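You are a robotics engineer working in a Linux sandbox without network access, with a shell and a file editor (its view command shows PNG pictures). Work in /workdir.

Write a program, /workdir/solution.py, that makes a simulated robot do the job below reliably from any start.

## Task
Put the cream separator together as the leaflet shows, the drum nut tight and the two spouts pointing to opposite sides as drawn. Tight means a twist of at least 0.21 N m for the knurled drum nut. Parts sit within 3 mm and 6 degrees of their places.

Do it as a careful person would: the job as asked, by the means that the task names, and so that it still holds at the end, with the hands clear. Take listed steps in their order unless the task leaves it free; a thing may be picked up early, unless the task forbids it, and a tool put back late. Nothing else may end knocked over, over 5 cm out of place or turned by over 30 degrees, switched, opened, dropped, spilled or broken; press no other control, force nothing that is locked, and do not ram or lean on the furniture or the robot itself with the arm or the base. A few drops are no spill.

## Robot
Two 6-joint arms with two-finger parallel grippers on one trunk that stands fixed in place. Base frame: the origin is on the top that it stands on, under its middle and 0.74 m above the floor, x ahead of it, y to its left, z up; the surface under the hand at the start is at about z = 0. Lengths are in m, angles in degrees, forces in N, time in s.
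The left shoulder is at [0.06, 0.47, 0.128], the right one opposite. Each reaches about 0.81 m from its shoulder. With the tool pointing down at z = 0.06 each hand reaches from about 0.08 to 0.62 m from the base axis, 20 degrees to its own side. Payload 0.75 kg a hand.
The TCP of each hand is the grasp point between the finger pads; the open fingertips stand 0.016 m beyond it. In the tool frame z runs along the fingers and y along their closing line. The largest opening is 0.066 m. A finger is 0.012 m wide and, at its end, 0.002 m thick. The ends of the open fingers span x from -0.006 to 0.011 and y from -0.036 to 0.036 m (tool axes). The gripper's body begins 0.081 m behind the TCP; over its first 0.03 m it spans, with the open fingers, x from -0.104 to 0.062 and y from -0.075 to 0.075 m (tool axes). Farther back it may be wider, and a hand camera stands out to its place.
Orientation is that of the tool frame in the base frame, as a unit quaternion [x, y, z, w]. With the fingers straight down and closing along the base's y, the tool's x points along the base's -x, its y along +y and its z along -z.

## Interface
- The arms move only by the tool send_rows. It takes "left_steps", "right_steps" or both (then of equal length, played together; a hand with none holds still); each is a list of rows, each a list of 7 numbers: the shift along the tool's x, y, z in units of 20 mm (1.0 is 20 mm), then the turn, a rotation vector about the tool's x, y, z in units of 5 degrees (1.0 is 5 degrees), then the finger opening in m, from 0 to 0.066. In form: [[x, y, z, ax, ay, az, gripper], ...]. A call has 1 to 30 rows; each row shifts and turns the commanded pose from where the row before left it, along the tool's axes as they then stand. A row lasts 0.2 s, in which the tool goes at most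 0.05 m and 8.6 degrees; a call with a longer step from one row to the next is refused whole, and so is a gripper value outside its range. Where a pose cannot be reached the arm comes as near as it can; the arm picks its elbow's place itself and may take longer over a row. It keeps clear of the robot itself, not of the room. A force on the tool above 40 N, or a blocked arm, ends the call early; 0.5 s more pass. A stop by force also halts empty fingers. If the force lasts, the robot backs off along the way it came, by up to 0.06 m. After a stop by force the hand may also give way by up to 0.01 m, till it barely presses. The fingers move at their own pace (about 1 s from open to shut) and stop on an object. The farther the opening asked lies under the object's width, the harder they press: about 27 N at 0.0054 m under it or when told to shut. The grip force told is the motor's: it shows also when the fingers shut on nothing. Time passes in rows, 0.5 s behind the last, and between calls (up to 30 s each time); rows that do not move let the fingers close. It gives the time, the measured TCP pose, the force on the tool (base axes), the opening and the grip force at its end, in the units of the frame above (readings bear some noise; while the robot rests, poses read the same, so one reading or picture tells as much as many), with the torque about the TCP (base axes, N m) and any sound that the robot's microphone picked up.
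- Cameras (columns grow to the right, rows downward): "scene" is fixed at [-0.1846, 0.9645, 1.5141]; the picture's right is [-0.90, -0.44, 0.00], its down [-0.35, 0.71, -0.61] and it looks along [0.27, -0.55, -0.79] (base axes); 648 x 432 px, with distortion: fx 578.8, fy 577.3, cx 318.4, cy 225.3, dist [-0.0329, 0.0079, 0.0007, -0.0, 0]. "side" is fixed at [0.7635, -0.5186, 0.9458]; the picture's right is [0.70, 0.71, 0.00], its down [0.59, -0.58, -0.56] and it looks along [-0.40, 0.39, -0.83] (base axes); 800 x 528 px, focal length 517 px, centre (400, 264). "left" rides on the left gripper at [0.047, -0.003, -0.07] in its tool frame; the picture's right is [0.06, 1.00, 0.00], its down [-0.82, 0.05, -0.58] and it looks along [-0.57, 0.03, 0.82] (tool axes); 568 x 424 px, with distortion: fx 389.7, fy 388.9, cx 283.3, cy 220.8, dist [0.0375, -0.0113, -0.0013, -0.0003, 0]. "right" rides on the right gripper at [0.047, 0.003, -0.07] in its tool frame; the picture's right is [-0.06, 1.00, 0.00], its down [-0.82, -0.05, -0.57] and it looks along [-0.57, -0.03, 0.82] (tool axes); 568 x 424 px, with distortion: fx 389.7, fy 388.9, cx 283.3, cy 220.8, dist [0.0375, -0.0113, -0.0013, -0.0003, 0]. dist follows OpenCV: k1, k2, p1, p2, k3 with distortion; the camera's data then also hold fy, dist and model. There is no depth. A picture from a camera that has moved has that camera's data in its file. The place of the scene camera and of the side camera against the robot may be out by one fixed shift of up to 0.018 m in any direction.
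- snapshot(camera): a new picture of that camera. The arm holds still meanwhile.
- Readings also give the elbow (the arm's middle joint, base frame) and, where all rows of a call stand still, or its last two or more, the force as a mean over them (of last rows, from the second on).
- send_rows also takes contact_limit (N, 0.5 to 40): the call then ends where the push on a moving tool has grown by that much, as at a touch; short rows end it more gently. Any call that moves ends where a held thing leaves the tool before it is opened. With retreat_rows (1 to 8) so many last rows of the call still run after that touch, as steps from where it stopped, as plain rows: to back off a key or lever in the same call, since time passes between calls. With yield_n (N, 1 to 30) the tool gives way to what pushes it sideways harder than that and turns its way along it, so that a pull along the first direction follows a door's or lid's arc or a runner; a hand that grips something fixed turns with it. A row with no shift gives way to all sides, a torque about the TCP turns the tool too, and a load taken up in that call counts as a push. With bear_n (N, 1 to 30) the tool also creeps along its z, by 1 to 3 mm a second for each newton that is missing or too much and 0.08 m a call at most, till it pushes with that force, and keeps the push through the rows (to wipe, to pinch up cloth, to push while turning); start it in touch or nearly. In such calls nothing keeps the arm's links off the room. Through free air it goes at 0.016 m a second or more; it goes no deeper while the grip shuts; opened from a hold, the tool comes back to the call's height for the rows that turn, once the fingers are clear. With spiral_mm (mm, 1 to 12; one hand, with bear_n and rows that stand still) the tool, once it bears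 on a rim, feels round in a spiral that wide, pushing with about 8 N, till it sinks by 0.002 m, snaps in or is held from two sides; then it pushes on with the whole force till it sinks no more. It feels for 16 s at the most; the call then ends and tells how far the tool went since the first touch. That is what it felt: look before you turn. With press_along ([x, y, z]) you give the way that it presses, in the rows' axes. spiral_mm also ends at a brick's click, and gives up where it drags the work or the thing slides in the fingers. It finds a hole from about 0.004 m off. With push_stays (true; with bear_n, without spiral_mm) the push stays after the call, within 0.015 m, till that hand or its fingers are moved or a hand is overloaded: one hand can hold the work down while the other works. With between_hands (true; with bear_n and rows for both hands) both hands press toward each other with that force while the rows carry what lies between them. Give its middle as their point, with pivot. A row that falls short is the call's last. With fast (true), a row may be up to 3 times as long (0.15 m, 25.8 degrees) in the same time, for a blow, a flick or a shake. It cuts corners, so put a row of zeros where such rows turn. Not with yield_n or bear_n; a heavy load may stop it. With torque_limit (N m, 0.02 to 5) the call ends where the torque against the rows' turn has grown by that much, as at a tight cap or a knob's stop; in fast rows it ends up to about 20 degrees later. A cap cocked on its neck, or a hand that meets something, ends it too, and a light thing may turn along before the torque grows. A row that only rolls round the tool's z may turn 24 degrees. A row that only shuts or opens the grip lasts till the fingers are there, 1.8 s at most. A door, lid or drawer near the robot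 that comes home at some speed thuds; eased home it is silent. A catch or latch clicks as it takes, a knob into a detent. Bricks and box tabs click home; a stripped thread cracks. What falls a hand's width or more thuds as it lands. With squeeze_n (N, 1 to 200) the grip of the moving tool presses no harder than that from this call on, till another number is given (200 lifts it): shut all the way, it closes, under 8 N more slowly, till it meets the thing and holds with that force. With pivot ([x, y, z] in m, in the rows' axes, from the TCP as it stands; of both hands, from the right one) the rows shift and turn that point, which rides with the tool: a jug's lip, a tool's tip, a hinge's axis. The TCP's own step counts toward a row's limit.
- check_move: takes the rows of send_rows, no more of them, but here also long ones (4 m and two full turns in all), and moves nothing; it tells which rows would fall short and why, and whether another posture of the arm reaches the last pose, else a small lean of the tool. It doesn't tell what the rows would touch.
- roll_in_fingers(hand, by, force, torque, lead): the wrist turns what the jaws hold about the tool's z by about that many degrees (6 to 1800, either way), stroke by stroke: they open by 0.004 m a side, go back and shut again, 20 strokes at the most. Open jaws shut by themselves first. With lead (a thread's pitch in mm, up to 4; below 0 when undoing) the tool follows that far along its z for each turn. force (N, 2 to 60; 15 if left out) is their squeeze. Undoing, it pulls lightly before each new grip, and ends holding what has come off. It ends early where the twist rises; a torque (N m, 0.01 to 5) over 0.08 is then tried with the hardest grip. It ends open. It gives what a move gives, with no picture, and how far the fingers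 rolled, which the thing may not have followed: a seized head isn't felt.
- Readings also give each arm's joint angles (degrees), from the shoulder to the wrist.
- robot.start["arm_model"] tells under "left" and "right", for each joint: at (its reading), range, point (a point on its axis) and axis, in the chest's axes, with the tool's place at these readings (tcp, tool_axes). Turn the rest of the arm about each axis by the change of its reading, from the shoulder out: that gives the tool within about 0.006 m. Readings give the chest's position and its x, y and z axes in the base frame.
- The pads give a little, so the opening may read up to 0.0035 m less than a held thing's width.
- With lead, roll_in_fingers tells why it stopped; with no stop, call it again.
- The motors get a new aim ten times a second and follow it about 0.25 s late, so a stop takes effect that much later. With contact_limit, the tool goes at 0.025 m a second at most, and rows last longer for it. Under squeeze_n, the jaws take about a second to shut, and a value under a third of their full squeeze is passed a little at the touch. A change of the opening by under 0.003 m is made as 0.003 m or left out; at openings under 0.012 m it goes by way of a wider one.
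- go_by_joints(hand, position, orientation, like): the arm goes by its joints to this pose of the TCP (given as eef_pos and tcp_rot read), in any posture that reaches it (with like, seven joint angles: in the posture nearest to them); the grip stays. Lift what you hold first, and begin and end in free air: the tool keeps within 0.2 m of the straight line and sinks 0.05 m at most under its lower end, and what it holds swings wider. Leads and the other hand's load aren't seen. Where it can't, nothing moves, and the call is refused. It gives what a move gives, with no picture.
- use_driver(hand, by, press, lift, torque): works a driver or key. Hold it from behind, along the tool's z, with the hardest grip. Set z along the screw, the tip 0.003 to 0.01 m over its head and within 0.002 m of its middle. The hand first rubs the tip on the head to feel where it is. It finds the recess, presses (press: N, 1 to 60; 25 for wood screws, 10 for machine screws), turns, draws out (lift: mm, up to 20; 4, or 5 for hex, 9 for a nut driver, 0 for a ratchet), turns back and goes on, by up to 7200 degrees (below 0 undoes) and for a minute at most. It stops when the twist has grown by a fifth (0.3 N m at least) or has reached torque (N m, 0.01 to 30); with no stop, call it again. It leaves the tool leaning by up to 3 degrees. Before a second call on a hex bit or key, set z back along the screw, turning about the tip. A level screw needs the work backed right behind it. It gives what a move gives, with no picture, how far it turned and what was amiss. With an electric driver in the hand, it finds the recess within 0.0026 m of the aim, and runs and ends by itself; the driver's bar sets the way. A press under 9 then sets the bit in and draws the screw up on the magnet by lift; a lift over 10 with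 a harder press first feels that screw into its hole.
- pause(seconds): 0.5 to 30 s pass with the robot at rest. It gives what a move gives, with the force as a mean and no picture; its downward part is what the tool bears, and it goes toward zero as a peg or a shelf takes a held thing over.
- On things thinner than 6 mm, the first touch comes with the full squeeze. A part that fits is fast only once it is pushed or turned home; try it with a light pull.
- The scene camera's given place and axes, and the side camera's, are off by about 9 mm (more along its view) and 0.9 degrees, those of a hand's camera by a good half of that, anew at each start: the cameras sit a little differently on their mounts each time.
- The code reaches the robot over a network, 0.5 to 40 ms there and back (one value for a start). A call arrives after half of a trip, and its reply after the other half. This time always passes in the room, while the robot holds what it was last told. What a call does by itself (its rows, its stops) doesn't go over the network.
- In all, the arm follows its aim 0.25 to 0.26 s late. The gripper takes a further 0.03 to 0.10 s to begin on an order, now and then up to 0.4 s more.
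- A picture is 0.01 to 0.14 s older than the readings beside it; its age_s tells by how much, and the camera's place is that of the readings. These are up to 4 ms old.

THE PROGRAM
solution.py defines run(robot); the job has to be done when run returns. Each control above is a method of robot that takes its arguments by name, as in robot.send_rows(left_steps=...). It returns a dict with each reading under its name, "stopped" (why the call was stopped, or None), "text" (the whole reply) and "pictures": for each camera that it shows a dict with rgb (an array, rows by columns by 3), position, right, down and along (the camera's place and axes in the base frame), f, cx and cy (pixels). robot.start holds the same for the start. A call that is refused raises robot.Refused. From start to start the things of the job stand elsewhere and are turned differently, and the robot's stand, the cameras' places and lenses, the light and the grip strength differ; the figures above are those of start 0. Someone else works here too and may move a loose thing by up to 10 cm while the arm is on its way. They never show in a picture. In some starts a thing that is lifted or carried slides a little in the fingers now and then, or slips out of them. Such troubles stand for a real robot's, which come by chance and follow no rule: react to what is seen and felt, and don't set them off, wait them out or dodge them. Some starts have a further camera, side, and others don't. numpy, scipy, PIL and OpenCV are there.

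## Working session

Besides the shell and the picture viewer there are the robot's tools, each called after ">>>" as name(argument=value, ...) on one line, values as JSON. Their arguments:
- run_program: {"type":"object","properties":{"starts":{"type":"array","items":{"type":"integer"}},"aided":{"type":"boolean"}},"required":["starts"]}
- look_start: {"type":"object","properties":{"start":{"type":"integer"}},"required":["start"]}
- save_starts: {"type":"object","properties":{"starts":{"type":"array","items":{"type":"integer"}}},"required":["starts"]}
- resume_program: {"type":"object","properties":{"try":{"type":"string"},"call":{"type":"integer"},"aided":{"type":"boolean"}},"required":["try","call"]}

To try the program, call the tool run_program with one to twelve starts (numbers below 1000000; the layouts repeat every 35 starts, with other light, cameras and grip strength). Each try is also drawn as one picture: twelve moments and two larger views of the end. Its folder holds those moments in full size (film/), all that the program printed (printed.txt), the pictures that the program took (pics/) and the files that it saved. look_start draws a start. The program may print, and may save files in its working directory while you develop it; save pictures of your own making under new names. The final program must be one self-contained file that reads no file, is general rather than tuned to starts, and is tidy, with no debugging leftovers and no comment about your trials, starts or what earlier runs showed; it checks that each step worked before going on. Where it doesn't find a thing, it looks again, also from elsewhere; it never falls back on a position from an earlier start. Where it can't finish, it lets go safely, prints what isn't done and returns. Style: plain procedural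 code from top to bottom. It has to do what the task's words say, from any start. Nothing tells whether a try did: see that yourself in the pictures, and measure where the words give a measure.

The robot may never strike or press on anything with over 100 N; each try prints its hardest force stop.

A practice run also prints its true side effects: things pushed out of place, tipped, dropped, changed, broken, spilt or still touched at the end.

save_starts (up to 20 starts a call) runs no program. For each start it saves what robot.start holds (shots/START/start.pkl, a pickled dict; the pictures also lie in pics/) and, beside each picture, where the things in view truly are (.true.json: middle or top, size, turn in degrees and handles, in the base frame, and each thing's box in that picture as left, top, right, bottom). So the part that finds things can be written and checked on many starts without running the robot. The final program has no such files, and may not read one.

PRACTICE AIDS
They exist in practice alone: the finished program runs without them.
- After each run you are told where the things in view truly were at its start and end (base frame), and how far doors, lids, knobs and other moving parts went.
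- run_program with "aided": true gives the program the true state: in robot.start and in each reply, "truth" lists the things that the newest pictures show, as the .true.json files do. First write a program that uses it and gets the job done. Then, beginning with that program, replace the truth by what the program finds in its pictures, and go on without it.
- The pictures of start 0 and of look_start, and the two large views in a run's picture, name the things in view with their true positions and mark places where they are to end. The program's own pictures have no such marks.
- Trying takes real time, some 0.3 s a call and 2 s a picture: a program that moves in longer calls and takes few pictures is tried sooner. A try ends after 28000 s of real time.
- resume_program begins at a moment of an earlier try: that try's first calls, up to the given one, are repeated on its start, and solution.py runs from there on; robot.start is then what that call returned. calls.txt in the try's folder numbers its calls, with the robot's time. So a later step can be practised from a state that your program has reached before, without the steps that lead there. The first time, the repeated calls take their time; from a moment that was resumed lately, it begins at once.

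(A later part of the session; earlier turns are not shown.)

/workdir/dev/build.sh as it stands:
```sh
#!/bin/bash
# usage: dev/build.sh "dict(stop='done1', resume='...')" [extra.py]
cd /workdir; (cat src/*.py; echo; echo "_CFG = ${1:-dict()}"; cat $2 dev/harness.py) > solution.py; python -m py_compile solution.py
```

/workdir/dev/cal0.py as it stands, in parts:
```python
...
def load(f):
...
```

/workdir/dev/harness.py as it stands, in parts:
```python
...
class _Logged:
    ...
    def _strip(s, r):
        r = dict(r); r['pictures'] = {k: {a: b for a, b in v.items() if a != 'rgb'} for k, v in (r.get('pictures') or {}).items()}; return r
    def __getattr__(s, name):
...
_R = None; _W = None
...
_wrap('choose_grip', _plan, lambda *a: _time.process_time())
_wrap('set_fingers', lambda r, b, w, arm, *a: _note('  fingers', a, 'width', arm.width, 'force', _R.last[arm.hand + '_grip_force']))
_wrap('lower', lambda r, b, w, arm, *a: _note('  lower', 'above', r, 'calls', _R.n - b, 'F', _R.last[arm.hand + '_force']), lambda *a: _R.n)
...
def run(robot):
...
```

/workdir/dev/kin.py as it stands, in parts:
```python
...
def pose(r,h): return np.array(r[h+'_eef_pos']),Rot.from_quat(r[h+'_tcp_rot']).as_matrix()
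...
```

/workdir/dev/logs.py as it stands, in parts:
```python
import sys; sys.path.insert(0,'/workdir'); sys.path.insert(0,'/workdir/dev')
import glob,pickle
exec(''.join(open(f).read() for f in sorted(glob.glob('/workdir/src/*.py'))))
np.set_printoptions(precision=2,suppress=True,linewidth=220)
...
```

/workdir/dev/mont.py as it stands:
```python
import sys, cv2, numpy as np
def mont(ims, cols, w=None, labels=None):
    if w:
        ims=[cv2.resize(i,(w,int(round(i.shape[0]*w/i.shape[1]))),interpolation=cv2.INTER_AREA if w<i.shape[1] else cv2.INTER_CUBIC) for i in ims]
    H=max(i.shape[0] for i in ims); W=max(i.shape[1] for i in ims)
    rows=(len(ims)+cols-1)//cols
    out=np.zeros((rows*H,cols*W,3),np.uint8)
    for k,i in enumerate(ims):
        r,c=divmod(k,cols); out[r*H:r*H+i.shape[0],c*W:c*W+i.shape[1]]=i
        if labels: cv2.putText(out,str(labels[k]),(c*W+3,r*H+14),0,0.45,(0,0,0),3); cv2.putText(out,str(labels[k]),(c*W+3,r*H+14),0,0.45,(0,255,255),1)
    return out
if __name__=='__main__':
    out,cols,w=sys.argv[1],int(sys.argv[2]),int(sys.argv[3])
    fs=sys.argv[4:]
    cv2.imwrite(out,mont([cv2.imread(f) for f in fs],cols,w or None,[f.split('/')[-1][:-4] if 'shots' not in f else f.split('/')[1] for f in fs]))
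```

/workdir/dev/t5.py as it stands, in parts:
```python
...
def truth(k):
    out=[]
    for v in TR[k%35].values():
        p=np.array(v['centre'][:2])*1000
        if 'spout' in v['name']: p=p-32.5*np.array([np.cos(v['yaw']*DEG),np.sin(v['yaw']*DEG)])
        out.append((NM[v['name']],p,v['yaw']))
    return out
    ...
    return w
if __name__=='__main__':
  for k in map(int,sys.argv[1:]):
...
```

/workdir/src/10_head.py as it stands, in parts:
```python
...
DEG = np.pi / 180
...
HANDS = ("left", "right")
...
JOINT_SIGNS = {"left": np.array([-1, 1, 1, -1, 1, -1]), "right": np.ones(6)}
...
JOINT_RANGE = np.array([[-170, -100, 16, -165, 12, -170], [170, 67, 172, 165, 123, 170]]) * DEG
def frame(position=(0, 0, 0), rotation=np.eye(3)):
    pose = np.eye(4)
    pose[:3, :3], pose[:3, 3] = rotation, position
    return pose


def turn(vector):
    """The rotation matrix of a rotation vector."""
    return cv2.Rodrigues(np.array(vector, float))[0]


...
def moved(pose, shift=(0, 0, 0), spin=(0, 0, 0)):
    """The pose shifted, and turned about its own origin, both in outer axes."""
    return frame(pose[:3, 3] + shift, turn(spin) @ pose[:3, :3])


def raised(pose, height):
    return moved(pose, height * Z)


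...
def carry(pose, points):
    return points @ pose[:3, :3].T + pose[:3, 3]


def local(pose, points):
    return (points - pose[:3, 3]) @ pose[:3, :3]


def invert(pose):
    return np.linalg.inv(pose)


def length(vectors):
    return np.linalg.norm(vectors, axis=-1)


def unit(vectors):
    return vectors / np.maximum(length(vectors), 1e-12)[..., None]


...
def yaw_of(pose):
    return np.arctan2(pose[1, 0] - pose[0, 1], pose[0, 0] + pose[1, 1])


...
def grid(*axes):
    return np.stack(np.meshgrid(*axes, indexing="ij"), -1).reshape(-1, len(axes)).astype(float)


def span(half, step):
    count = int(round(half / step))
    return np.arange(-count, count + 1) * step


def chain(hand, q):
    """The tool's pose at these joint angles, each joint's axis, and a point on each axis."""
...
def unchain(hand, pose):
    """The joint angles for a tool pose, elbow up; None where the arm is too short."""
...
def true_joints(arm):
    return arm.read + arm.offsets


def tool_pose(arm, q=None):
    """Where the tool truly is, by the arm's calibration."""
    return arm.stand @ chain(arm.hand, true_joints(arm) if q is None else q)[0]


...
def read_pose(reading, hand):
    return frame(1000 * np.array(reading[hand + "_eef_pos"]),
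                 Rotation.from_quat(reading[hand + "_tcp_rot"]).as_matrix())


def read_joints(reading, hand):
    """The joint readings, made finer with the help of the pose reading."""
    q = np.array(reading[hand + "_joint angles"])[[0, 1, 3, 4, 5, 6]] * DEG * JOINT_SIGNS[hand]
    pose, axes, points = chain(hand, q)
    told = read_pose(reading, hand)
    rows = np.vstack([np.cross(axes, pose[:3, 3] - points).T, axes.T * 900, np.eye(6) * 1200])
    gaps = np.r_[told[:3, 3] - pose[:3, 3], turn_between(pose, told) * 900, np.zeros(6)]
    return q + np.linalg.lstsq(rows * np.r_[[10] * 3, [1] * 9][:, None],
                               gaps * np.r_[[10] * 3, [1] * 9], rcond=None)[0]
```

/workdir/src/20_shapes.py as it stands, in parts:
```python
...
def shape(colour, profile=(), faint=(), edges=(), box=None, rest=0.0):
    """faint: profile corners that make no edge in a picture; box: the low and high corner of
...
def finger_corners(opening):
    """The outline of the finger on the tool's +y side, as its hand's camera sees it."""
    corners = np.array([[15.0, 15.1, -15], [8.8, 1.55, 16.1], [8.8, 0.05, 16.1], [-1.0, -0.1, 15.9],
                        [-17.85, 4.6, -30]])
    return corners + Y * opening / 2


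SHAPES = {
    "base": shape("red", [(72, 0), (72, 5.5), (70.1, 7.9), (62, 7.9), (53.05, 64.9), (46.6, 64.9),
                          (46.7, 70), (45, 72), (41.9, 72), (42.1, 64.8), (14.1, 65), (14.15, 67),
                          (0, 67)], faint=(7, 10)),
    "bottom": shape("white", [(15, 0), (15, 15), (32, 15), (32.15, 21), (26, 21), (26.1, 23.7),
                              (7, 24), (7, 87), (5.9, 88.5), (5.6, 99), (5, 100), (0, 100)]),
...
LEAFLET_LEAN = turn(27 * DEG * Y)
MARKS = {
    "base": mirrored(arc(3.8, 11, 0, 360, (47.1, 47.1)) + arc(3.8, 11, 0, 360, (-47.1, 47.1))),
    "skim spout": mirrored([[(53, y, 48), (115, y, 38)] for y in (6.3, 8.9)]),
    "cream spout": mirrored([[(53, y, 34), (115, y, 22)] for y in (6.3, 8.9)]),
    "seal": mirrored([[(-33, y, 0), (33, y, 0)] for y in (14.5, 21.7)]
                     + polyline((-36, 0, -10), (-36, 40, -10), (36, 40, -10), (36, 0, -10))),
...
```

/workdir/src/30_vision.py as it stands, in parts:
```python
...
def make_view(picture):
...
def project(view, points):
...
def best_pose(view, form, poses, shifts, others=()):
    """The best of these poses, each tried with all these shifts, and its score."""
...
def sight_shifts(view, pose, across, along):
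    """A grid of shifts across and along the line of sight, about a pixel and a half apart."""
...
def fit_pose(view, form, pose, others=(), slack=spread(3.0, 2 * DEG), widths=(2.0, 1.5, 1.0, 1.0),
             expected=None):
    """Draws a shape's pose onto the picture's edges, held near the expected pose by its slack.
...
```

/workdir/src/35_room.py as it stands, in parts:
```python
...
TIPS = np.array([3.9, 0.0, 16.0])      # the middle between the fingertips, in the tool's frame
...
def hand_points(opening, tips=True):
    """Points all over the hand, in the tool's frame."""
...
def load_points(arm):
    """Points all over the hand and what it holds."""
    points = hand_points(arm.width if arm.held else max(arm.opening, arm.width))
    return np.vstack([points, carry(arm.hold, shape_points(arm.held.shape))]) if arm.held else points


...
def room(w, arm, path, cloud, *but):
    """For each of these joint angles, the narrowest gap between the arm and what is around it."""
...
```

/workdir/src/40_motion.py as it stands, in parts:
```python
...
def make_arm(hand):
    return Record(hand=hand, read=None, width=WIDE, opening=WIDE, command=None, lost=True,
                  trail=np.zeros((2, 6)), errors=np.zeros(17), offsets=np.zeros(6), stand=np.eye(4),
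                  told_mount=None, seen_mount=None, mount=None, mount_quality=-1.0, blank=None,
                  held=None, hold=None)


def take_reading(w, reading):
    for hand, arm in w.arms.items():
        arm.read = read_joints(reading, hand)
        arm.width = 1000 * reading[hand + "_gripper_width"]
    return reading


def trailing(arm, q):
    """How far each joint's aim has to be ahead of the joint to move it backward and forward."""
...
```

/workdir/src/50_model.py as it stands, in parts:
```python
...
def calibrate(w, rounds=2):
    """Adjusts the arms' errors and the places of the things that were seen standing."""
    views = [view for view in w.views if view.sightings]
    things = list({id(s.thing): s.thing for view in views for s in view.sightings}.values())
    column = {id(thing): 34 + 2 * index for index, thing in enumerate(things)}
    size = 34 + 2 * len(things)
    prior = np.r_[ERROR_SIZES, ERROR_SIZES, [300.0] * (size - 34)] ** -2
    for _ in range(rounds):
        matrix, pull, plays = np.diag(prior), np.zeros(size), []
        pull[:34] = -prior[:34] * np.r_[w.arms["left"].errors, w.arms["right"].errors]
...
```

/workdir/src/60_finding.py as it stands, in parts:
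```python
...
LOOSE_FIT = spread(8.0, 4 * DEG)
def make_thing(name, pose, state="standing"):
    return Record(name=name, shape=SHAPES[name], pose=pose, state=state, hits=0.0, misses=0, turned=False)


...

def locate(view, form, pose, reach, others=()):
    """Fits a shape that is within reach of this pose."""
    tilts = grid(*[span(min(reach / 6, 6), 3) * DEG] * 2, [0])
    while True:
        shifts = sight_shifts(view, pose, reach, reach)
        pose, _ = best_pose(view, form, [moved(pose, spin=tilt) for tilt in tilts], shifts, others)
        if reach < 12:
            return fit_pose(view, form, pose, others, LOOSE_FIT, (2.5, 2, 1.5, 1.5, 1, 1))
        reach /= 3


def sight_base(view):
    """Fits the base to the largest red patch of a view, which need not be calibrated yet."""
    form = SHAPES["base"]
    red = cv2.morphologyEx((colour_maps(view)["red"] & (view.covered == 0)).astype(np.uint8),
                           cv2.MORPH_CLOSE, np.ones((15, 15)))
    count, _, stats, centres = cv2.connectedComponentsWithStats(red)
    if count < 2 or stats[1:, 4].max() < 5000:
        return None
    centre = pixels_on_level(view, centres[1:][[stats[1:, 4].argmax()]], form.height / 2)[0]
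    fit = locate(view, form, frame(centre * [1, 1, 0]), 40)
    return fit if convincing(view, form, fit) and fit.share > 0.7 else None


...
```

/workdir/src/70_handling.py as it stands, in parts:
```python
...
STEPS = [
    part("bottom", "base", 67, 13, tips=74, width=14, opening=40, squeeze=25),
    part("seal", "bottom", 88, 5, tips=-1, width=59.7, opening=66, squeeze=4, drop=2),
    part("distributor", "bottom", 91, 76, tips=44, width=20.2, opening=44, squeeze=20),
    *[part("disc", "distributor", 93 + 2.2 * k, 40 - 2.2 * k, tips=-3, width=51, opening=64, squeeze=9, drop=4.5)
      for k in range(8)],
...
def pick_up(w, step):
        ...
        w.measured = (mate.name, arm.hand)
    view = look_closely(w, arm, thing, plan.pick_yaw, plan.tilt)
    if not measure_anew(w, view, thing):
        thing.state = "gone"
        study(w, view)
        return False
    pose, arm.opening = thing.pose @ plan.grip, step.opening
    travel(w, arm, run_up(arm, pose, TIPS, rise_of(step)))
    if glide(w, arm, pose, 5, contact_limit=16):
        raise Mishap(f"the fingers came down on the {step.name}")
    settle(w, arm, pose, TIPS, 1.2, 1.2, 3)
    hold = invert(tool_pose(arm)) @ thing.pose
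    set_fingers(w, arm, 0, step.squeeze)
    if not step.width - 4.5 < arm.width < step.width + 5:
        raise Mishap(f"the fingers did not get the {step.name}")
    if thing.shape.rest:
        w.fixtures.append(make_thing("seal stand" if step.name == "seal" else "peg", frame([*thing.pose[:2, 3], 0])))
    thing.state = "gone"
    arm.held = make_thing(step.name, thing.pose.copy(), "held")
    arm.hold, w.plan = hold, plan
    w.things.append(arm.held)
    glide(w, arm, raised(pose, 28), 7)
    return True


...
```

```bash
cd /workdir; cat > dev/fake.py <<'EOF'
"""Offline stand-in for the robot (own renderer, no physics), for testing the program's logic."""
import sys, os, pickle, shutil, json
sys.path.insert(0, '/workdir/dev')
import glob
_CFG = eval(os.environ.get('CFG', 'dict()'))
exec(''.join(open(f).read() for f in sorted(glob.glob('/workdir/src/*.py'))) + open('/workdir/dev/harness.py').read())
COL = dict(red=(150, 35, 35), white=(225, 225, 225), black=(40, 40, 42), yellow=(200, 165, 40), blue=(50, 110, 190), orange=(235, 115, 35))
def quads(form):
    Q = []; a = np.linspace(0, 2 * np.pi, 41); c = np.c_[np.cos(a), np.sin(a), 0 * a]
    P = form.profile
    for p0, p1 in zip(P, P[1:]):
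        L = np.linspace(p0, p1, int(length(p1 - p0) / 12) + 2)
        for (r0, z0), (r1, z1) in zip(L, L[1:]):
            A, B = c * r0 + z0 * Z, c * r1 + z1 * Z; Q.append(np.stack([A[:-1], A[1:], B[1:], B[:-1]], 1))
    return np.concatenate(Q)
def boxq(lo, hi):
    g = grid(*zip(lo, hi)); return g[[[0, 1, 3, 2], [4, 6, 7, 5], [0, 4, 5, 1], [2, 3, 7, 6], [0, 2, 6, 4], [1, 5, 7, 3]]]
class Fake:
    class Refused(Exception): pass
    def __init__(s, lay, seed=0):
        s.rng = np.random.default_rng(seed); s.t = 0; s.things = []; s.arms = {}; s.seated = []; s.worst = (99, None)
        for n, x, y, yaw in lay['things']:
            t = make_thing(n, frame([x, y, SHAPES[n].rest], turn(yaw * DEG * Z))); t.q = quads(t.shape); s.things.append(t)
            if 'spout' in n:
                e = np.array(MARKS[n], float); t.q = np.concatenate([t.q, [[e[0][0], e[0][1], e[1][1], e[1][0]], [e[3][0], e[3][1], e[2][1], e[2][0]], [e[2][0], e[2][1], e[0][1], e[0][0]] - 7 * Z]])
            if n == 'seal':
                k = make_thing('seal stand', t.pose @ frame([0, 0, -16])); k.q = np.concatenate([boxq((-36, -40, 0), (36, 40, 6))]); k.low = True; s.things.append(k)
        x, y, yaw = lay['leaflet']; t = make_thing('leaflet', frame([x, y, 0], turn(yaw * DEG * Z) @ LEAFLET_LEAN))
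        t.q = np.array([[(0, a, b), (0, a, b + 29), (0, a + 42, b + 29), (0, a + 42, b)] for a in range(-210, 210, 42) for b in range(0, 290, 29)], float); s.things.append(t)
        s.base = s.things[[t.name for t in s.things].index('base')]
        S = pickle.load(open('/workdir/shots/0/start.pkl', 'rb'))
        for h in HANDS:
            a = make_arm(h); a.read = read_joints(S, h); a.command = chain(h, a.read)[0]; a.offsets = s.rng.normal(0, 1.8, 6) * DEG
            a.pic = {k: v for k, v in S['pictures'][h].items() if k != 'rgb'}; a.told_mount = invert(a.command) @ make_view(S['pictures'][h]).told
            a.mount = moved(a.told_mount, s.rng.normal(0, 3, 3), s.rng.normal(0, .2, 3) * DEG); a.trail = s.rng.normal(0, .08, 6) * DEG * np.ones((2, 1)); s.arms[h] = a
        s.start = s.reply(); s.start['pictures'] = {h: s.picture(h) for h in HANDS}
    def picture(s, h):
        a = s.arms[h]; told = chain(h, a.read)[0] @ a.told_mount; p = dict(a.pic, position=told[:3, 3] / 1000, right=told[:3, 0], down=told[:3, 1], along=told[:3, 2], rgb=np.zeros((424, 568, 3), np.uint8))
        v = make_view(p); v.pose = tool_pose(a) @ a.mount; eye = v.pose[:3, 3]; im = np.full((424 * 3, 568 * 3, 3), 128, np.uint8); Q = []; C = []; D = []
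        for t in s.things:
            q = carry(t.pose, t.q); n = unit(np.cross(q[:, 2] - q[:, 0], q[:, 3] - q[:, 1])); ok = (local(v.pose, q)[..., 2].min(1) > 15) & ((n * (eye - q[:, 0])).sum(1) > 0)
            Q.append(q[ok]); C.append(np.outer(.7 + .28 * n[ok] @ unit(np.array([.3, .2, 1])), COL[t.shape.colour])); D.append(length(q[ok].mean(1) - eye) + 200 * hasattr(t, 'low'))
        Q, C, D = map(np.concatenate, (Q, C, D)); px = project(v, Q); ok = (px.max(1) > 0).all(1) & (px.min(1) < v.size).all(1) & (np.abs(px).max((1, 2)) < 1500)
        px = (((px + .5) * 3 - .5) * 16).round().astype(np.int32)
        for i in np.flatnonzero(ok)[np.argsort(-D[ok])]: cv2.fillConvexPoly(im, px[i], C[i].tolist(), 8, 4)
        v.pose = a.mount; c = finger_corners(a.width)
        for side in (1, -1): cv2.fillPoly(im, [(((project(v, np.vstack([c[0] + [[0, 60, -40], [3, 60, -14], [3, 6.3, -14]], c, c[-1] + [[-9, 2.5, -24], [0, 60, -24]]]) * [1, side, 1]) + .5) * 3 - .5) * 16).round().astype(np.int32)], (30, 30, 30), 8, 4)
        im = cv2.GaussianBlur(cv2.resize(im, (568, 424), interpolation=cv2.INTER_AREA), (0, 0), .6)
        p['rgb'] = np.clip(im + s.rng.normal(0, 1.5, im.shape), 0, 255).astype(np.uint8); return p
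    def reply(s, stopped=None):
        r = dict(t=round(s.t, 1), stopped=stopped, text='', pictures={})
        for h, a in s.arms.items():
            p = chain(h, a.read)[0]; j = a.read / DEG * JOINT_SIGNS[h]
            r.update({h + '_eef_pos': p[:3, 3] / 1000, h + '_tcp_rot': Rotation.from_matrix(p[:3, :3]).as_quat(), h + '_force': [0, 0, 0], h + '_moment': [0, 0, 0], h + '_gripper_width': a.width / 1000, h + '_grip_force': 0, h + '_joint angles': np.r_[j[:2], 0, j[2:]]})
        return r
    def snapshot(s, camera): return dict(pictures={camera: s.picture(camera)})
    def follow(s, a):
        aim = unchain(a.hand, a.command); assert aim is not None and (aim > JOINT_RANGE[0]).all() and (aim < JOINT_RANGE[1]).all(), ('unreachable aim', aim)
        back, forth = trailing(a, aim); q = np.clip(a.read, aim - forth, aim - back); a.read = q + (q != a.read) * s.rng.normal(0, .04, 6) * DEG
        if a.held: a.held.pose = tool_pose(a) @ a.hold
        W = Record(things=[t for t in s.things if t.name != 'seal stand'], fixtures=[], floor=-5)
        near = [t for t in s.things if length(t.pose[:2, 3] - carry(tool_pose(a), TIPS)[:2]) < t.shape.radius + 3]
        g = room(W, a, [true_joints(a)], load_points(a) if not s.base in near else hand_points(a.width, False), *[t for t in near if t.state == 'standing' or a.held is None])[0]
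        if g < s.worst[0]: s.worst = (round(float(g), 1), _R.n)
    def go_by_joints(s, hand, position, orientation):
        a = s.arms[hand]; a.command = frame(1000 * np.array(position), Rotation.from_quat(orientation).as_matrix()); s.follow(a); s.t += 1; return s.reply()
    def step_of(s, t): return [k for k in STEPS if k.name == t.name][sum(u.name == t.name for u in s.seated if u is not t) if t.name == 'disc' else 0]
    def send_rows(s, left_steps=None, right_steps=None, **k):
        a = s.arms['left' if left_steps else 'right']; rows = left_steps or right_steps; assert len(rows) <= 30; s.t += .5
        for i, r in enumerate(rows):
            assert length(np.array(r[:3])) <= 2.5 and length(np.array(r[3:6])) <= 1.72; old = a.read
            a.command = a.command @ frame(np.array(r[:3]) * 20, turn(np.array(r[3:6]) * 5 * DEG)); s.follow(a); s.t += .2 + (len(rows) == 1)
            want = r[6] * 1000; tips = carry(tool_pose(a), TIPS)
            if a.held and want > a.width:
                t = a.held; a.held = None; t.state = 'standing'; off = length((t.pose - s.base.pose)[:2, 3])
                if off < 3: t.pose = frame([*s.base.pose[:2, 3], s.step_of(t).seat], turn(yaw_of(t.pose) * Z)); t.state = 'seated'; s.seated += [t] * (not any(t is u for u in s.seated))
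                else: t.pose = frame([*t.pose[:2, 3], 0], turn(yaw_of(t.pose) * Z)); print('put down', t.name, off)
            if not a.held and want == 0:
                for t in s.things:
                    if any(k.name == t.name for k in STEPS):
                        st = s.step_of(t); p = local(t.pose, tips)
                        if abs(length(p[:2]) - st.wall) < 4 and abs(p[2] - st.tips) < 3 and (not a.held or t.pose[2, 3] > a.held.pose[2, 3]): a.held, a.hold, a.width = t, invert(tool_pose(a)) @ t.pose, st.width - 1
            if not a.held: a.width = want
            elif length((a.held.pose - s.base.pose)[:2, 3]) < 3 and a.held.pose[2, 3] < s.step_of(a.held).seat - .3:
                d = s.step_of(a.held).seat - a.held.pose[2, 3]; a.read = unchain(a.hand, raised(chain(a.hand, a.read)[0], d)); a.held.pose = tool_pose(a) @ a.hold
                if 'contact_limit' in k:
                    a.command[2, 3] = chain(a.hand, a.read)[0][2, 3]; return s.reply(f"stopped in row {i + 1}: the force on the tool changed by as much as was asked; the commanded pose now lies on the row's line")
        return s.reply()
if __name__ == '__main__':
    LAY = json.load(open('/workdir/dev/layouts.json'))
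    for k in sys.argv[1:]:
        d = f'/tmp/fake{k}'; shutil.rmtree(d, ignore_errors=True); os.makedirs(d); os.chdir(d); f = Fake(LAY[k], int(k)); run(f); print(k, 'closest', f.worst)
EOF
cat > /tmp/q.py <<'EOF'
import sys; sys.path.insert(0,'/workdir/dev')
from logs import *
from t5 import truth
out={}
for k in (13,16,18,25,30):
    w=pickle.load(open(f'dev/w{k}.pkl','rb'))
    T=[[n,*p.tolist(),y+90*(n=='seal')] for n,p,y in truth(k)]
    for n in('base','nut','float','tap','bowl','holder'):
        c=sorted([t for t in w.things if t.name==n],key=lambda t:-t.hits)
        if c: T.append([n,*c[0].pose[:2,3].round(1).tolist(),0])
        else: print(k,'no',n)
    b=w.things[0].pose[:2,3]
    out[k]=dict(things=T,leaflet=[b[0]+189,b[1]+{25:22,30:33}.get(k,0),0])
out[0]=dict(things=[[n,*p.tolist(),y+90*(n=='seal')] for n,p,y in truth(0)]+[['base',410.2,-20.3,0],['float',525,39,0],['tap',535,-118,0],['nut',197,-89.5,0],['bowl',560,-478,0],['holder',560,-246,0]],leaflet=[598,36,0])
json.dump(out,open('dev/layouts.json','w'))
EOF
python /tmp/q.py; time python dev/fake.py 0; cut -c1-260 /tmp/fake0/notes.txt | head -90
```

```text
13 no bowl
put down disc 3.647147843213735
put down disc 3.7642436443387752
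put down disc 3.3035608877115292
put down disc 3.980164979283445
put down disc 3.1280552099698182
put down disc 3.685012555735486
put down top disc 3.6181771321275455
Traceback (most recent call last):
  File "<string>", line 1649, in run
  File "<string>", line 1552, in run
  File "<string>", line 1590, in g
  File "<string>", line 1528, in do_step
Mishap: the top disc does not sit in its place

calls 264 t 406.9 cpu 64 steps 11
0 closest (3.5, 102)
12 19   view 8 left play [ 0.01 -0.    0.   -0.01  0.01 -0.01] base:0.97[ 0.1 -0.2 -0.3] bowl:0.91 tap:0.97 skim spout:0.99 missed []
12 19   view 10 left play [ 0.01 -0.    0.01  0.   -0.   -0.01] base:0.97[ 0.1 -0.2 -0.3] tap:0.98 skim spout:0.98 float:1.00 holder:0.99 missed []
12 19   view 12 left play [-0.01 -0.   -0.01  0.02 -0.02  0.02] base:0.92[-0.5  0.9  0.8] tap:0.99 float:0.99 hood:1.00 disc:0.99 top disc:0.99 nut:0.20 missed []
19 31   view 15 right play [ 0.    0.   -0.   -0.   -0.01 -0.  ] base:0.99[ 0.2  0.1 -0.3] disc:0.91 top disc:0.89 disc:0.95 disc:0.57 disc:0.88 missed []
19 31   view 17 right play [ 0.  0. -0. -0. -0. -0.] base:0.98[-0.   0.3 -0.4] hood:0.98 disc:0.98 top disc:0.96 disc:0.99 disc:0.95 disc:0.99 disc:0.99 disc:0.99 missed []
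19 31   view 19 right play [-0.    0.01  0.01  0.    0.01 -0.01] base:0.98[ 0.3  0.1 -0.5] tap:0.98 float:0.99 hood:0.99 missed []
21 34   view 21 right play [ 0.01  0.   -0.    0.01 -0.   -0.01] bowl:0.98 skim spout:0.98 holder:0.97 missed []
23 37   view 23 right play [-0.   -0.01 -0.01 -0.01 -0.01  0.  ] distributor:0.98 nut:0.99 seal:0.94 bottom:0.99 missed []
25 39   view 25 right play [ 0.    0.    0.   -0.    0.01 -0.01] hood:0.96 disc:0.99 disc:0.99 disc:1.00 disc:0.98 seal:0.95 disc:0.96 missed []
28 45   view 28 left play [ 0.    0.   -0.    0.   -0.01 -0.  ] disc:0.99 disc:0.97 disc:1.00 disc:0.98 missed []
30 47   view 30 left play [ 0.    0.01  0.01 -0.   -0.01  0.01] top disc:0.91 disc:1.00 disc:1.00 disc:1.00 disc:1.00 disc:0.99 disc:0.99 disc:0.99 missed []
32 50   view 32 left play [-0.    0.    0.   -0.01  0.    0.01] skim spout:0.96 distributor:0.98 nut:0.99 seal:0.91 bottom:0.97 cream spout:0.99 missed []
34 53   view 34 left play [0. 0. 0. 0. 0. 0.]  missed []
37 59   view 37 right play [-0.01  0.   -0.    0.02  0.04  0.01] bowl:0.98 cream spout:0.68 missed []
39 61   view 39 right play [ 0. -0. -0.  0. -0. -0.] bowl:0.99 missed []
41 64   view 41 right play [-0.    0.    0.01 -0.03  0.01  0.  ] cream spout:1.00 missed []
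43 68   view 43 right play [ 0.    0.01  0.   -0.01 -0.03 -0.  ] tap:0.99 skim spout:0.99 distributor:0.93 nut:0.99 seal:0.98 missed []
45 70   view 45 right play [-0.   -0.   -0.01  0.   -0.01 -0.  ] nut:0.99 bottom:0.98 chamber:0.99 missed []
48 76   view 48 left play [0. 0. 0. 0. 0. 0.]  missed []
50 78   view 50 left play [ 0.    0.    0.    0.01  0.01 -0.  ] disc:0.99 disc:0.99 disc:1.00 disc:0.99 missed []
52 80   view 52 left play [-0.    0.   -0.   -0.02 -0.01  0.  ] disc:1.00 disc:1.00 disc:0.99 disc:1.00 missed []
54 84   view 54 left play [-0.   -0.    0.   -0.01  0.01 -0.  ] distributor:0.99 nut:1.00 bottom:0.97 chamber:0.98 missed []
54 84 SURVEY 22 missing [] base [410. -20.] h0.0|bowl [ 560. -477.] h2.3|tap [ 535. -118.] h4.0|skim spout [ 410. -200.] h2.8 yaw -95|float [525.  39.] h2.8|holder [ 560. -245.] h1.7|hood [349. 114.] h2.8|disc [428. 225.] h3.4|top disc [506. 212.] h3.2|disc [5
54 84 CHECKPOINT survey cpu 23
54 84 PLAN bottom [ 163. -176.    0.] ('right', 'tilt', 21, 'pick', 75, 'place', 52, 'cost', 1.6) cpu 0.18
57 92   view 57 right play [-0.    0.    0.01  0.   -0.01 -0.  ] base:0.99[ 0.1  0.2 -0.2] tap:0.99 disc:0.87 top disc:0.87 disc:0.51 disc:0.76 missed []
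59 94   view 59 right play [-0.   -0.01  0.    0.01 -0.02  0.01] hood:0.96 distributor:0.93 seal:0.94 bottom:0.99 missed []
61 98   settle 0 first [ 0.05  0.23 -0.02] end [ 0.05  0.23 -0.02] [-0.02 -0.03  0.04]
62 100   fingers (0, 25) width 13.0 force 0
63 102 CHECKPOINT hold0 cpu 25
65 104   view 65 right play [ 0.    0.01  0.    0.   -0.01  0.01] float:0.99 hood:1.00 disc:0.99 disc:0.97 disc:0.99 missed []
65 104   held q 0.76 share 0.58 change [ 0.81 -0.06 -0.1 ] [ 0.03  0.04 -0.01] rel seat [ 0.18 -0.42 35.18] lean [-0.08 -0.04] w 13.0
66 107   settle 0 first [ 0.04 -0.3   0.13] end [ 0.04 -0.3   0.13] [-0.04 -0.   -0.03]
67 108   reply send_rows stopped in row 4: the force on the tool changed by as much as was asked; the commanded pose now lies on the row's line
67 108   lower above 0.02 calls 1 F [0, 0, 0]
68 108   view 68 right play [ 0.    0.01 -0.    0.01 -0.01  0.01] float:1.00 hood:0.99 disc:0.97 missed []
68 108   held q 0.76 share 0.58 change [-0.01  0.01 -0.03] [-0.   -0.03  0.  ] rel seat [-0.15 -0.48  0.03] lean [0.   0.02] w 13.0
69 110   fingers (28,) width 28.0 force 0
73 114   view 73 right play [ 0.  0. -0. -0. -0.  0.] bottom:1.00[ 0.1  0.1 -0.1] base:0.99[ 0.1  0.2 -0.3] tap:0.99 float:0.99 hood:0.98 disc:0.97 top disc:0.91 disc:0.96 missed []
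73 114 SEAT bottom True [ 0.02  0.1  67.03] lean [-0.03  0.02]
73 114 CHECKPOINT done1 cpu 26
73 114 PLAN seal [247.  19.  16.] ('right', 'tilt', 21, 'pick', 83, 'place', 52, 'cost', 4.4) cpu 0.27
75 116   view 75 right play [ 0.   -0.01 -0.01  0.    0.02 -0.  ] hood:0.94 disc:0.87 disc:0.38 disc:0.57 disc:0.92 seal:0.99 disc:0.94 missed []
77 120   settle 0 first [-0.41 -0.49 -0.68] end [-0.41 -0.49 -0.68] [-0.08  0.03 -0.  ]
78 121   fingers (0, 4) width 58.7 force 0
79 123 CHECKPOINT hold1 cpu 26
81 126   view 81 right play [ 0.    0.   -0.   -0.    0.01 -0.  ] float:0.97 hood:1.00 top disc:0.94 disc:0.97 disc:0.98 disc:0.95 missed []
81 126   held q 0.98 share 0.90 change [-0.06 -0.07  0.1 ] [ 0.02  0.04 -0.01] rel seat [  0.22   0.1  101.11] lean [0.   0.01] w 58.7
82 130   settle 0 first [-0.14  0.02 -0.73] end [-0.14  0.02 -0.73] [-0.07  0.04  0.03]
83 132   lower above 2.53 calls 1 F [0, 0, 0]
84 132   view 84 right play [ 0.   -0.    0.   -0.01  0.01 -0.  ] top disc:0.96 disc:0.95 disc:0.60 bottom:0.99[-0.  0.  0.] missed []
84 132   held q 0.85 share 0.90 change [-0.    0.   -0.01] [ 0.01 -0.01 -0.  ] rel seat [-0.12  0.02  2.61] lean [-0.02  0.02] w 58.7
85 133   fingers (66.0,) width 66.0 force 0
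88 136   view 88 right play [ 0.    0.01 -0.01 -0.01  0.01  0.  ] seal:1.00[ 0.  0. -0.] base:0.97[-0.  -0.  -0.2] float:0.99 hood:0.98 top disc:0.92 disc:0.95 disc:0.84 bottom:0.98[ 0.  0. -0.] missed []
88 136 SEAT seal True [ 0.29  0.44 87.64] lean [-0.04 -0.03]
88 136 CHECKPOINT done2 cpu 28
88 136 PLAN distributor [ 261. -110.    0.] ('right', 'tilt', 28, 'pick', 75, 'place', 52, 'cost', 5.3) cpu 0.6
90 138   view 90 right play [-0.    0.   -0.01  0.    0.    0.  ] base:0.99[ 0.1  0.1 -0.3] tap:0.99 float:0.99 hood:0.98 disc:0.97 top disc:0.96 disc:0.95 bottom:0.97[-0.1 -0.1  0.3] seal:0.97[ 0.3  0.3 -0.5] missed []
92 140   view 92 right play [ 0.    0.    0.    0.   -0.03 -0.01] hood:0.97 disc:0.59 top disc:0.94 disc:0.48 distributor:0.99 nut:0.97 missed []
94 143   settle 0 first [-0.01 -0.42 -0.11] end [-0.01 -0.42 -0.11] [ 0.02  0.06 -0.14]
95 145   fingers (0, 20) width 19.2 force 0
96 147 CHECKPOINT hold2 cpu 30
98 150   view 98 right play [ 0.    0.01  0.    0.   -0.    0.01] disc:1.00 top disc:1.00 disc:0.99 disc:1.00 disc:1.00 disc:0.98 disc:0.98 missed []
98 150   held q 0.91 share 0.71 change [-0.46 -0.12 -0.53] [ 0.04 -0.01 -0.02] rel seat [ 0.25 -0.31 98.23] lean [0.04 0.1 ] w 19.2
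101 156   settle 2 first [ 0.29 -0.47  0.34] end [ 0.13 -0.2   0.36] [ 0.03  0.03 -0.02]
102 160   reply send_rows stopped in row 17: the force on the tool changed by as much as was asked; the commanded pose now lies on the row's line
102 160   lower above -0.14 calls 1 F [0, 0, 0]
103 160   view 103 right play [ 0.    0.01  0.    0.   -0.01  0.  ] float:0.99 hood:0.99 disc:0.98 missed []
103 160   held q 0.75 share 0.71 change [ 0.01  0.01 -0.18] [ 0.03 -0.16 -0.01] rel seat [ 0.31 -0.12  0.05] lean [-0.11 -0.15] w 19.2
104 162   fingers (34.2,) width 34.2 force 0
108 166   view 108 right play [-0.    0.   -0.01  0.01  0.02 -0.  ] distributor:0.89[0. 0. 0.] float:0.99 hood:0.99 top disc:0.95 disc:0.97 bottom:0.94[-0.1 -0.1  0.3] seal:0.94[ 0.2  0.2 -0.4] missed []
108 166 SEAT distributor True [-2.89 -3.43 94.69] lean [-0.32 -0.26]
108 166 CHECKPOINT done3 cpu 31
108 166 PLAN disc [350. 239.  21.] ('left', 'tilt', 21, 'pick', -60, 'place', -54, 'cost', 9.4) cpu 0.61
111 173   view 111 left play [ 0.   -0.   -0.    0.    0.01 -0.  ] tap:0.95 skim spout:0.90 float:0.94 holder:0.96 bottom:0.59[-0.  -0.   0.4] seal:0.42[ 0.  -0.6 -0. ] distributor:0.10[-0.3  2.8 -0.6] missed []
113 176   view 113 left play [ 0.   -0.01 -0.   -0.    0.01 -0.  ] base:0.79[-0.4  0.9  0.3] tap:0.36 float:0.97 hood:0.84 disc:0.97 disc:0.92 disc:0.95 disc:0.99 seal:0.52[ 0.6 -2.2  0. ] distributor:0.10[ 1.   0.4 -3.5] missed []
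115 179   settle 0 first [-0.45 -0.47  0.78] end [-0.45 -0.47  0.78] [-0.08 -0.04 -0.05]
116 181   fingers (0, 9) width 50.0 force 0
117 183 CHECKPOINT hold3 cpu 33
119 186   view 119 left play [ 0.   -0.01  0.    0.    0.02 -0.  ] skim spout:0.99 holder:0.96 missed []
119 186   held q 0.83 share 0.91 change [-0.43 -0.24 -0.67] [-0.02  0.05  0.01] rel seat [ 0.02 -0.18 96.65] lean [ 0.04 -0.07] w 50.0
121 191   settle 1 first [0.95 0.63 0.72] end [ 0.2   0.19 -1.46] [0.15 0.05 0.06]
122 194   lower above 5.36 calls 1 F [0, 0, 0]
123 194   view 123 left play [ 0.01 -0.07 -0.03 -0.02  0.1  -0.02] tap:0.59 distributor:0.31[ 0.8 -1.2 -2.3] missed []
123 194   held q 0.62 share 0.91 change [ 0.01  0.01 -0.03] [ 0.01 -0.03 -0.01] rel seat [ 0.43 -0.09  6.66] lean [-0.03  0.06] w 50.0
124 196   fingers (65,) width 65.0 force 0
127 199   view 127 left play [ 0.   -0.01  0.01 -0.    0.02  0.01] disc:0.79[-0.4  0.5 -0.3] base:0.98[ 0.   0.  -0.1] tap:0.98 skim spout:0.99 float:0.94 bottom:0.96[-0.1  0.1  0.1] seal:0.83[ 0.1 -0.3  0.1] distributor:0.32[ 2.2 -3.  -3.3] missed []
127 199 SEAT disc True [-1.67  2.46 92.59] lean [ 3.56 -4.52]
127 199 CHECKPOINT done4 cpu 35
127 199 PLAN disc [363. 318.  21.] ('left', 'tilt', 28, 'pick', 0, 'place', -54, 'cost', 6.3) cpu 0.43
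real	0m54.251s
user	1m3.519s
sys	0m0.598s
```

```bash
cd /workdir; python - <<'EOF'
p='/workdir/src/60_finding.py'; s=open(p).read()
a=s.index('def locate'); b=s.index('def sight_base')
s=s[:a]+'''def locate(view, form, pose, reach, others=()):
    """Fits a shape that is within reach of this pose. A fit from the pose itself is preferred."""
    widths = (2.5, 2, 1.5, 1.5, 1, 1)
    direct = fit_pose(view, form, pose, others, LOOSE_FIT, widths)
    if direct and direct.quality > 0.85:
        return direct
    tilts = grid(*[span(min(reach / 6, 6), 3) * DEG] * 2, [0])
    while True:
        shifts = sight_shifts(view, pose, reach, reach)
        pose, _ = best_pose(view, form, [moved(pose, spin=tilt) for tilt in tilts], shifts, others)
        if reach < 12:
            break
        reach /= 3
    found = fit_pose(view, form, pose, others, LOOSE_FIT, widths)
    return found if not direct or (found and found.quality > direct.quality + 0.03) else direct


'''+s[b:]
open(p,'w').write(s)
EOF
python dev/fake.py 0; grep -E "SEAT|PLAN|MISHAP" /tmp/fake0/notes.txt | cut -c1-150; dev/build.sh "dict(stop='done4')"
```

```text
Traceback (most recent call last):
  File "<string>", line 1655, in run
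  File "<string>", line 1558, in run
  File "<string>", line 1596, in g
  File "<string>", line 1531, in do_step
  File "<string>", line 1596, in g
  File "<string>", line 1459, in look_at_held
Mishap: the skim spout is not in the hand

calls 311 t 492.7 cpu 77 steps 14
0 closest (0.0, 293)
47 71 PLAN bottom [ 163. -176.    0.] ('right', 'tilt', 21, 'pick', 75, 'place', 52, 'cost', 1.1) cpu 0.2
65 98 SEAT bottom True [ 0.09  0.21 66.87] lean [0.01 0.06]
65 98 PLAN seal [247.  19.  16.] ('right', 'tilt', 21, 'pick', 83, 'place', 52, 'cost', 4.4) cpu 0.31
80 120 SEAT seal True [ 0.29  0.44 87.64] lean [-0.05 -0.  ]
80 120 PLAN distributor [ 261. -110.    0.] ('right', 'tilt', 28, 'pick', 75, 'place', 52, 'cost', 5.3) cpu 0.55
98 146 SEAT distributor True [-0.58 -0.63 91.94] lean [-0.15 -0.21]
98 146 PLAN disc [350. 239.  21.] ('left', 'tilt', 21, 'pick', -60, 'place', -54, 'cost', 8.8) cpu 0.61
116 177 SEAT disc True [-1.93  2.9  95.08] lean [-0.39  0.6 ]
116 177 PLAN disc [363. 318.  21.] ('left', 'tilt', 28, 'pick', 0, 'place', -54, 'cost', 7.6) cpu 0.59
133 203 SEAT disc True [-0.06  0.27 95.43] lean [ 0.18 -0.3 ]
133 203 PLAN disc [377. 397.  21.] ('left', 'tilt', 28, 'pick', -45, 'place', -64, 'cost', 6.2) cpu 0.48
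150 232 SEAT disc True [-0.14  0.32 97.73] lean [ 0.13 -0.18]
150 232 PLAN disc [428. 225.  21.] ('left', 'tilt', 28, 'pick', 0, 'place', -54, 'cost', 5.8) cpu 0.55
169 265 SEAT disc True [-0.19  0.45 99.97] lean [ 0.2 -0.2]
169 265 PLAN disc [442. 304.  21.] ('left', 'tilt', 28, 'pick', 0, 'place', -54, 'cost', 5.7) cpu 0.43
186 293 SEAT disc True [ -0.13   0.33 102.09] lean [ 0.07 -0.17]
186 293 PLAN disc [456. 382.  21.] ('left', 'tilt', 28, 'pick', -30, 'place', -64, 'cost', 5.6) cpu 0.48
205 325 SEAT disc True [ -0.12   0.45 104.38] lean [ 0.12 -0.23]
205 325 PLAN disc [521. 289.  21.] ('left', 'tilt', 28, 'pick', -15, 'place', -55, 'cost', 5.6) cpu 0.48
222 350 SEAT disc True [ -0.11   0.31 106.49] lean [ 0.08 -0.08]
222 350 PLAN disc [535. 368.  21.] ('left', 'tilt', 28, 'pick', -15, 'place', -55, 'cost', 5.1) cpu 0.56
241 381 SEAT disc True [ -0.15   0.4  108.75] lean [ 0.16 -0.13]
241 381 PLAN top disc [507. 211.  21.] ('left', 'tilt', 28, 'pick', -30, 'place', -55, 'cost', 4.8) cpu 0.39
261 410 SEAT top disc True [  0.02   0.12 110.52] lean [-0.18  0.17]
261 410 PLAN hood [349. 113.   0.] ('right', 'tilt', 28, 'pick', 60, 'place', 52, 'cost', 2.9) cpu 0.25
280 440 SEAT hood True [-0.03  0.06 92.05] lean [-0.04 -0.04]
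280 440 PLAN nut [197. -90.   0.] ('right', 'tilt', 21, 'pick', 75, 'place', 52, 'cost', 2.9) cpu 0.5
297 464 SEAT nut True [  0.09   0.21 153.96] lean [0.15 0.15]
297 464 PLAN skim spout [ 409. -201.    0.] ('right', 'tilt', 14, 'pick', -74, 'place', 112, 'cost', 9.6) cpu 0.66
311 493 MISHAP the skim spout is not in the hand
```

>>> run_program(starts=[0])

```text
start 0: the program ran to its end; ended at 111 s after 61 calls; force stops 0; side effects: none; picture: runs/012_start0/film.png
truly, at the start (base frame, m): drum bottom middle [0.163, -0.176, 0.05], turned 3.0 degrees; drum seal middle [0.247, 0.019, 0.018], turned -97.0 degrees; milk distributor middle [0.261, -0.11, 0.027], turned -168.0 degrees; cone disc middle [0.377, 0.397, 0.028], turned -100.0 degrees; cone disc middle [0.363, 0.318, 0.028], turned -100.0 degrees; cone disc middle [0.35, 0.239, 0.028], turned -100.0 degrees; cone disc middle [0.456, 0.383, 0.028], turned -100.0 degrees; cone disc middle [0.442, 0.304, 0.028], turned -100.0 degrees; cone disc middle [0.428, 0.225, 0.028], turned -100.0 degrees; cone disc middle [0.535, 0.369, 0.028], turned -100.0 degrees; cone disc middle [0.521, 0.29, 0.028], turned -100.0 degrees; brass top disc middle [0.507, 0.212, 0.032], turned -100.0 degrees; drum hood middle [0.349, 0.114, 0.031], turned 168.0 degrees; skim milk spout middle [0.407, -0.233, 0.034], turned -95.0 degrees; cream spout middle [0.265, -0.467, 0.027], turned -88.0 degrees; float chamber middle [0.078, -0.301, 0.019], turned 57.0 degrees
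truly, at the end (base frame, m): drum bottom middle [0.41, -0.02, 0.13], turned -21.0 degrees; drum seal middle [0.247, 0.019, 0.018], turned -97.0 degrees; milk distributor middle [0.261, -0.11, 0.027], turned -168.0 degrees; cone disc middle [0.377, 0.397, 0.028], turned -100.0 degrees; cone disc middle [0.363, 0.318, 0.028], turned -100.0 degrees; cone disc middle [0.35, 0.239, 0.028], turned -100.0 degrees; cone disc middle [0.456, 0.383, 0.028], turned -100.0 degrees; cone disc middle [0.442, 0.304, 0.028], turned -100.0 degrees; cone disc middle [0.428, 0.225, 0.028], turned -100.0 degrees; cone disc middle [0.535, 0.369, 0.028], turned -100.0 degrees; cone disc middle [0.521, 0.29, 0.028], turned -100.0 degrees; brass top disc middle [0.507, 0.212, 0.032], turned -100.0 degrees; drum hood middle [0.349, 0.114, 0.031], turned 168.0 degrees; skim milk spout middle [0.407, -0.233, 0.034], turned -95.0 degrees; cream spout middle [0.265, -0.467, 0.027], turned -88.0 degrees; float chamber middle [0.078, -0.301, 0.019], turned 57.0 degrees
~~~~~~~~^^^^^^^
  File "solution.py", line 1558, in run
    do_step(w, STEPS[len(w.stack)])
    ~~~~~~~^^^^^^^^^^^^^^^^^^^^^^^^
  File "solution.py", line 1598, in g
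    r = f(*a, **k)
  File "solution.py", line 1526, in do_step
    while not (w.working.held or pick_up(w, step)):
                                 ~~~~~~~^^^^^^^^^
  File "solution.py", line 1598, in g
    r = f(*a, **k)
  File "solution.py", line 1421, in pick_up
    thing, plan = next_thing(w, step)
                  ~~~~~~~~~~^^^^^^^^^
  File "solution.py", line 1404, in next_thing
    raise Mishap(f"the {step.name} is out of reach" if known() else f"the {step.name} is not found")
<run_path>.Mishap: the seal is out of reach

calls 61 t 111.5 cpu 22 steps 1
```

```bash
cd /workdir; ls; wc -l src/*.py; ls runs; cat dev/build.sh
```

```text
__pycache__
dev
pics
runs
shots
solution.py
src
start0
  174 src/10_head.py
   82 src/20_shapes.py
  242 src/30_vision.py
   83 src/35_room.py
  202 src/40_motion.py
  131 src/50_model.py
  185 src/60_finding.py
  176 src/65_looking.py
  261 src/70_handling.py
   22 src/90_main.py
 1558 total
002_start1
004_start0
005_start0
006_start0
006_start105
006_start35
006_start70
007_start0
007_start1
007_start2
008_start0
008_start13
008_start16
008_start18
008_start25
008_start30
009_start1
010_start0
011_start0
012_start0
#!/bin/bash
# usage: dev/build.sh "dict(stop='done1', resume='...')" [extra.py]
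cd /workdir; (cat src/*.py; echo; echo "_CFG = ${1:-dict()}"; cat $2 dev/harness.py) > solution.py; python -m py_compile solution.py
```

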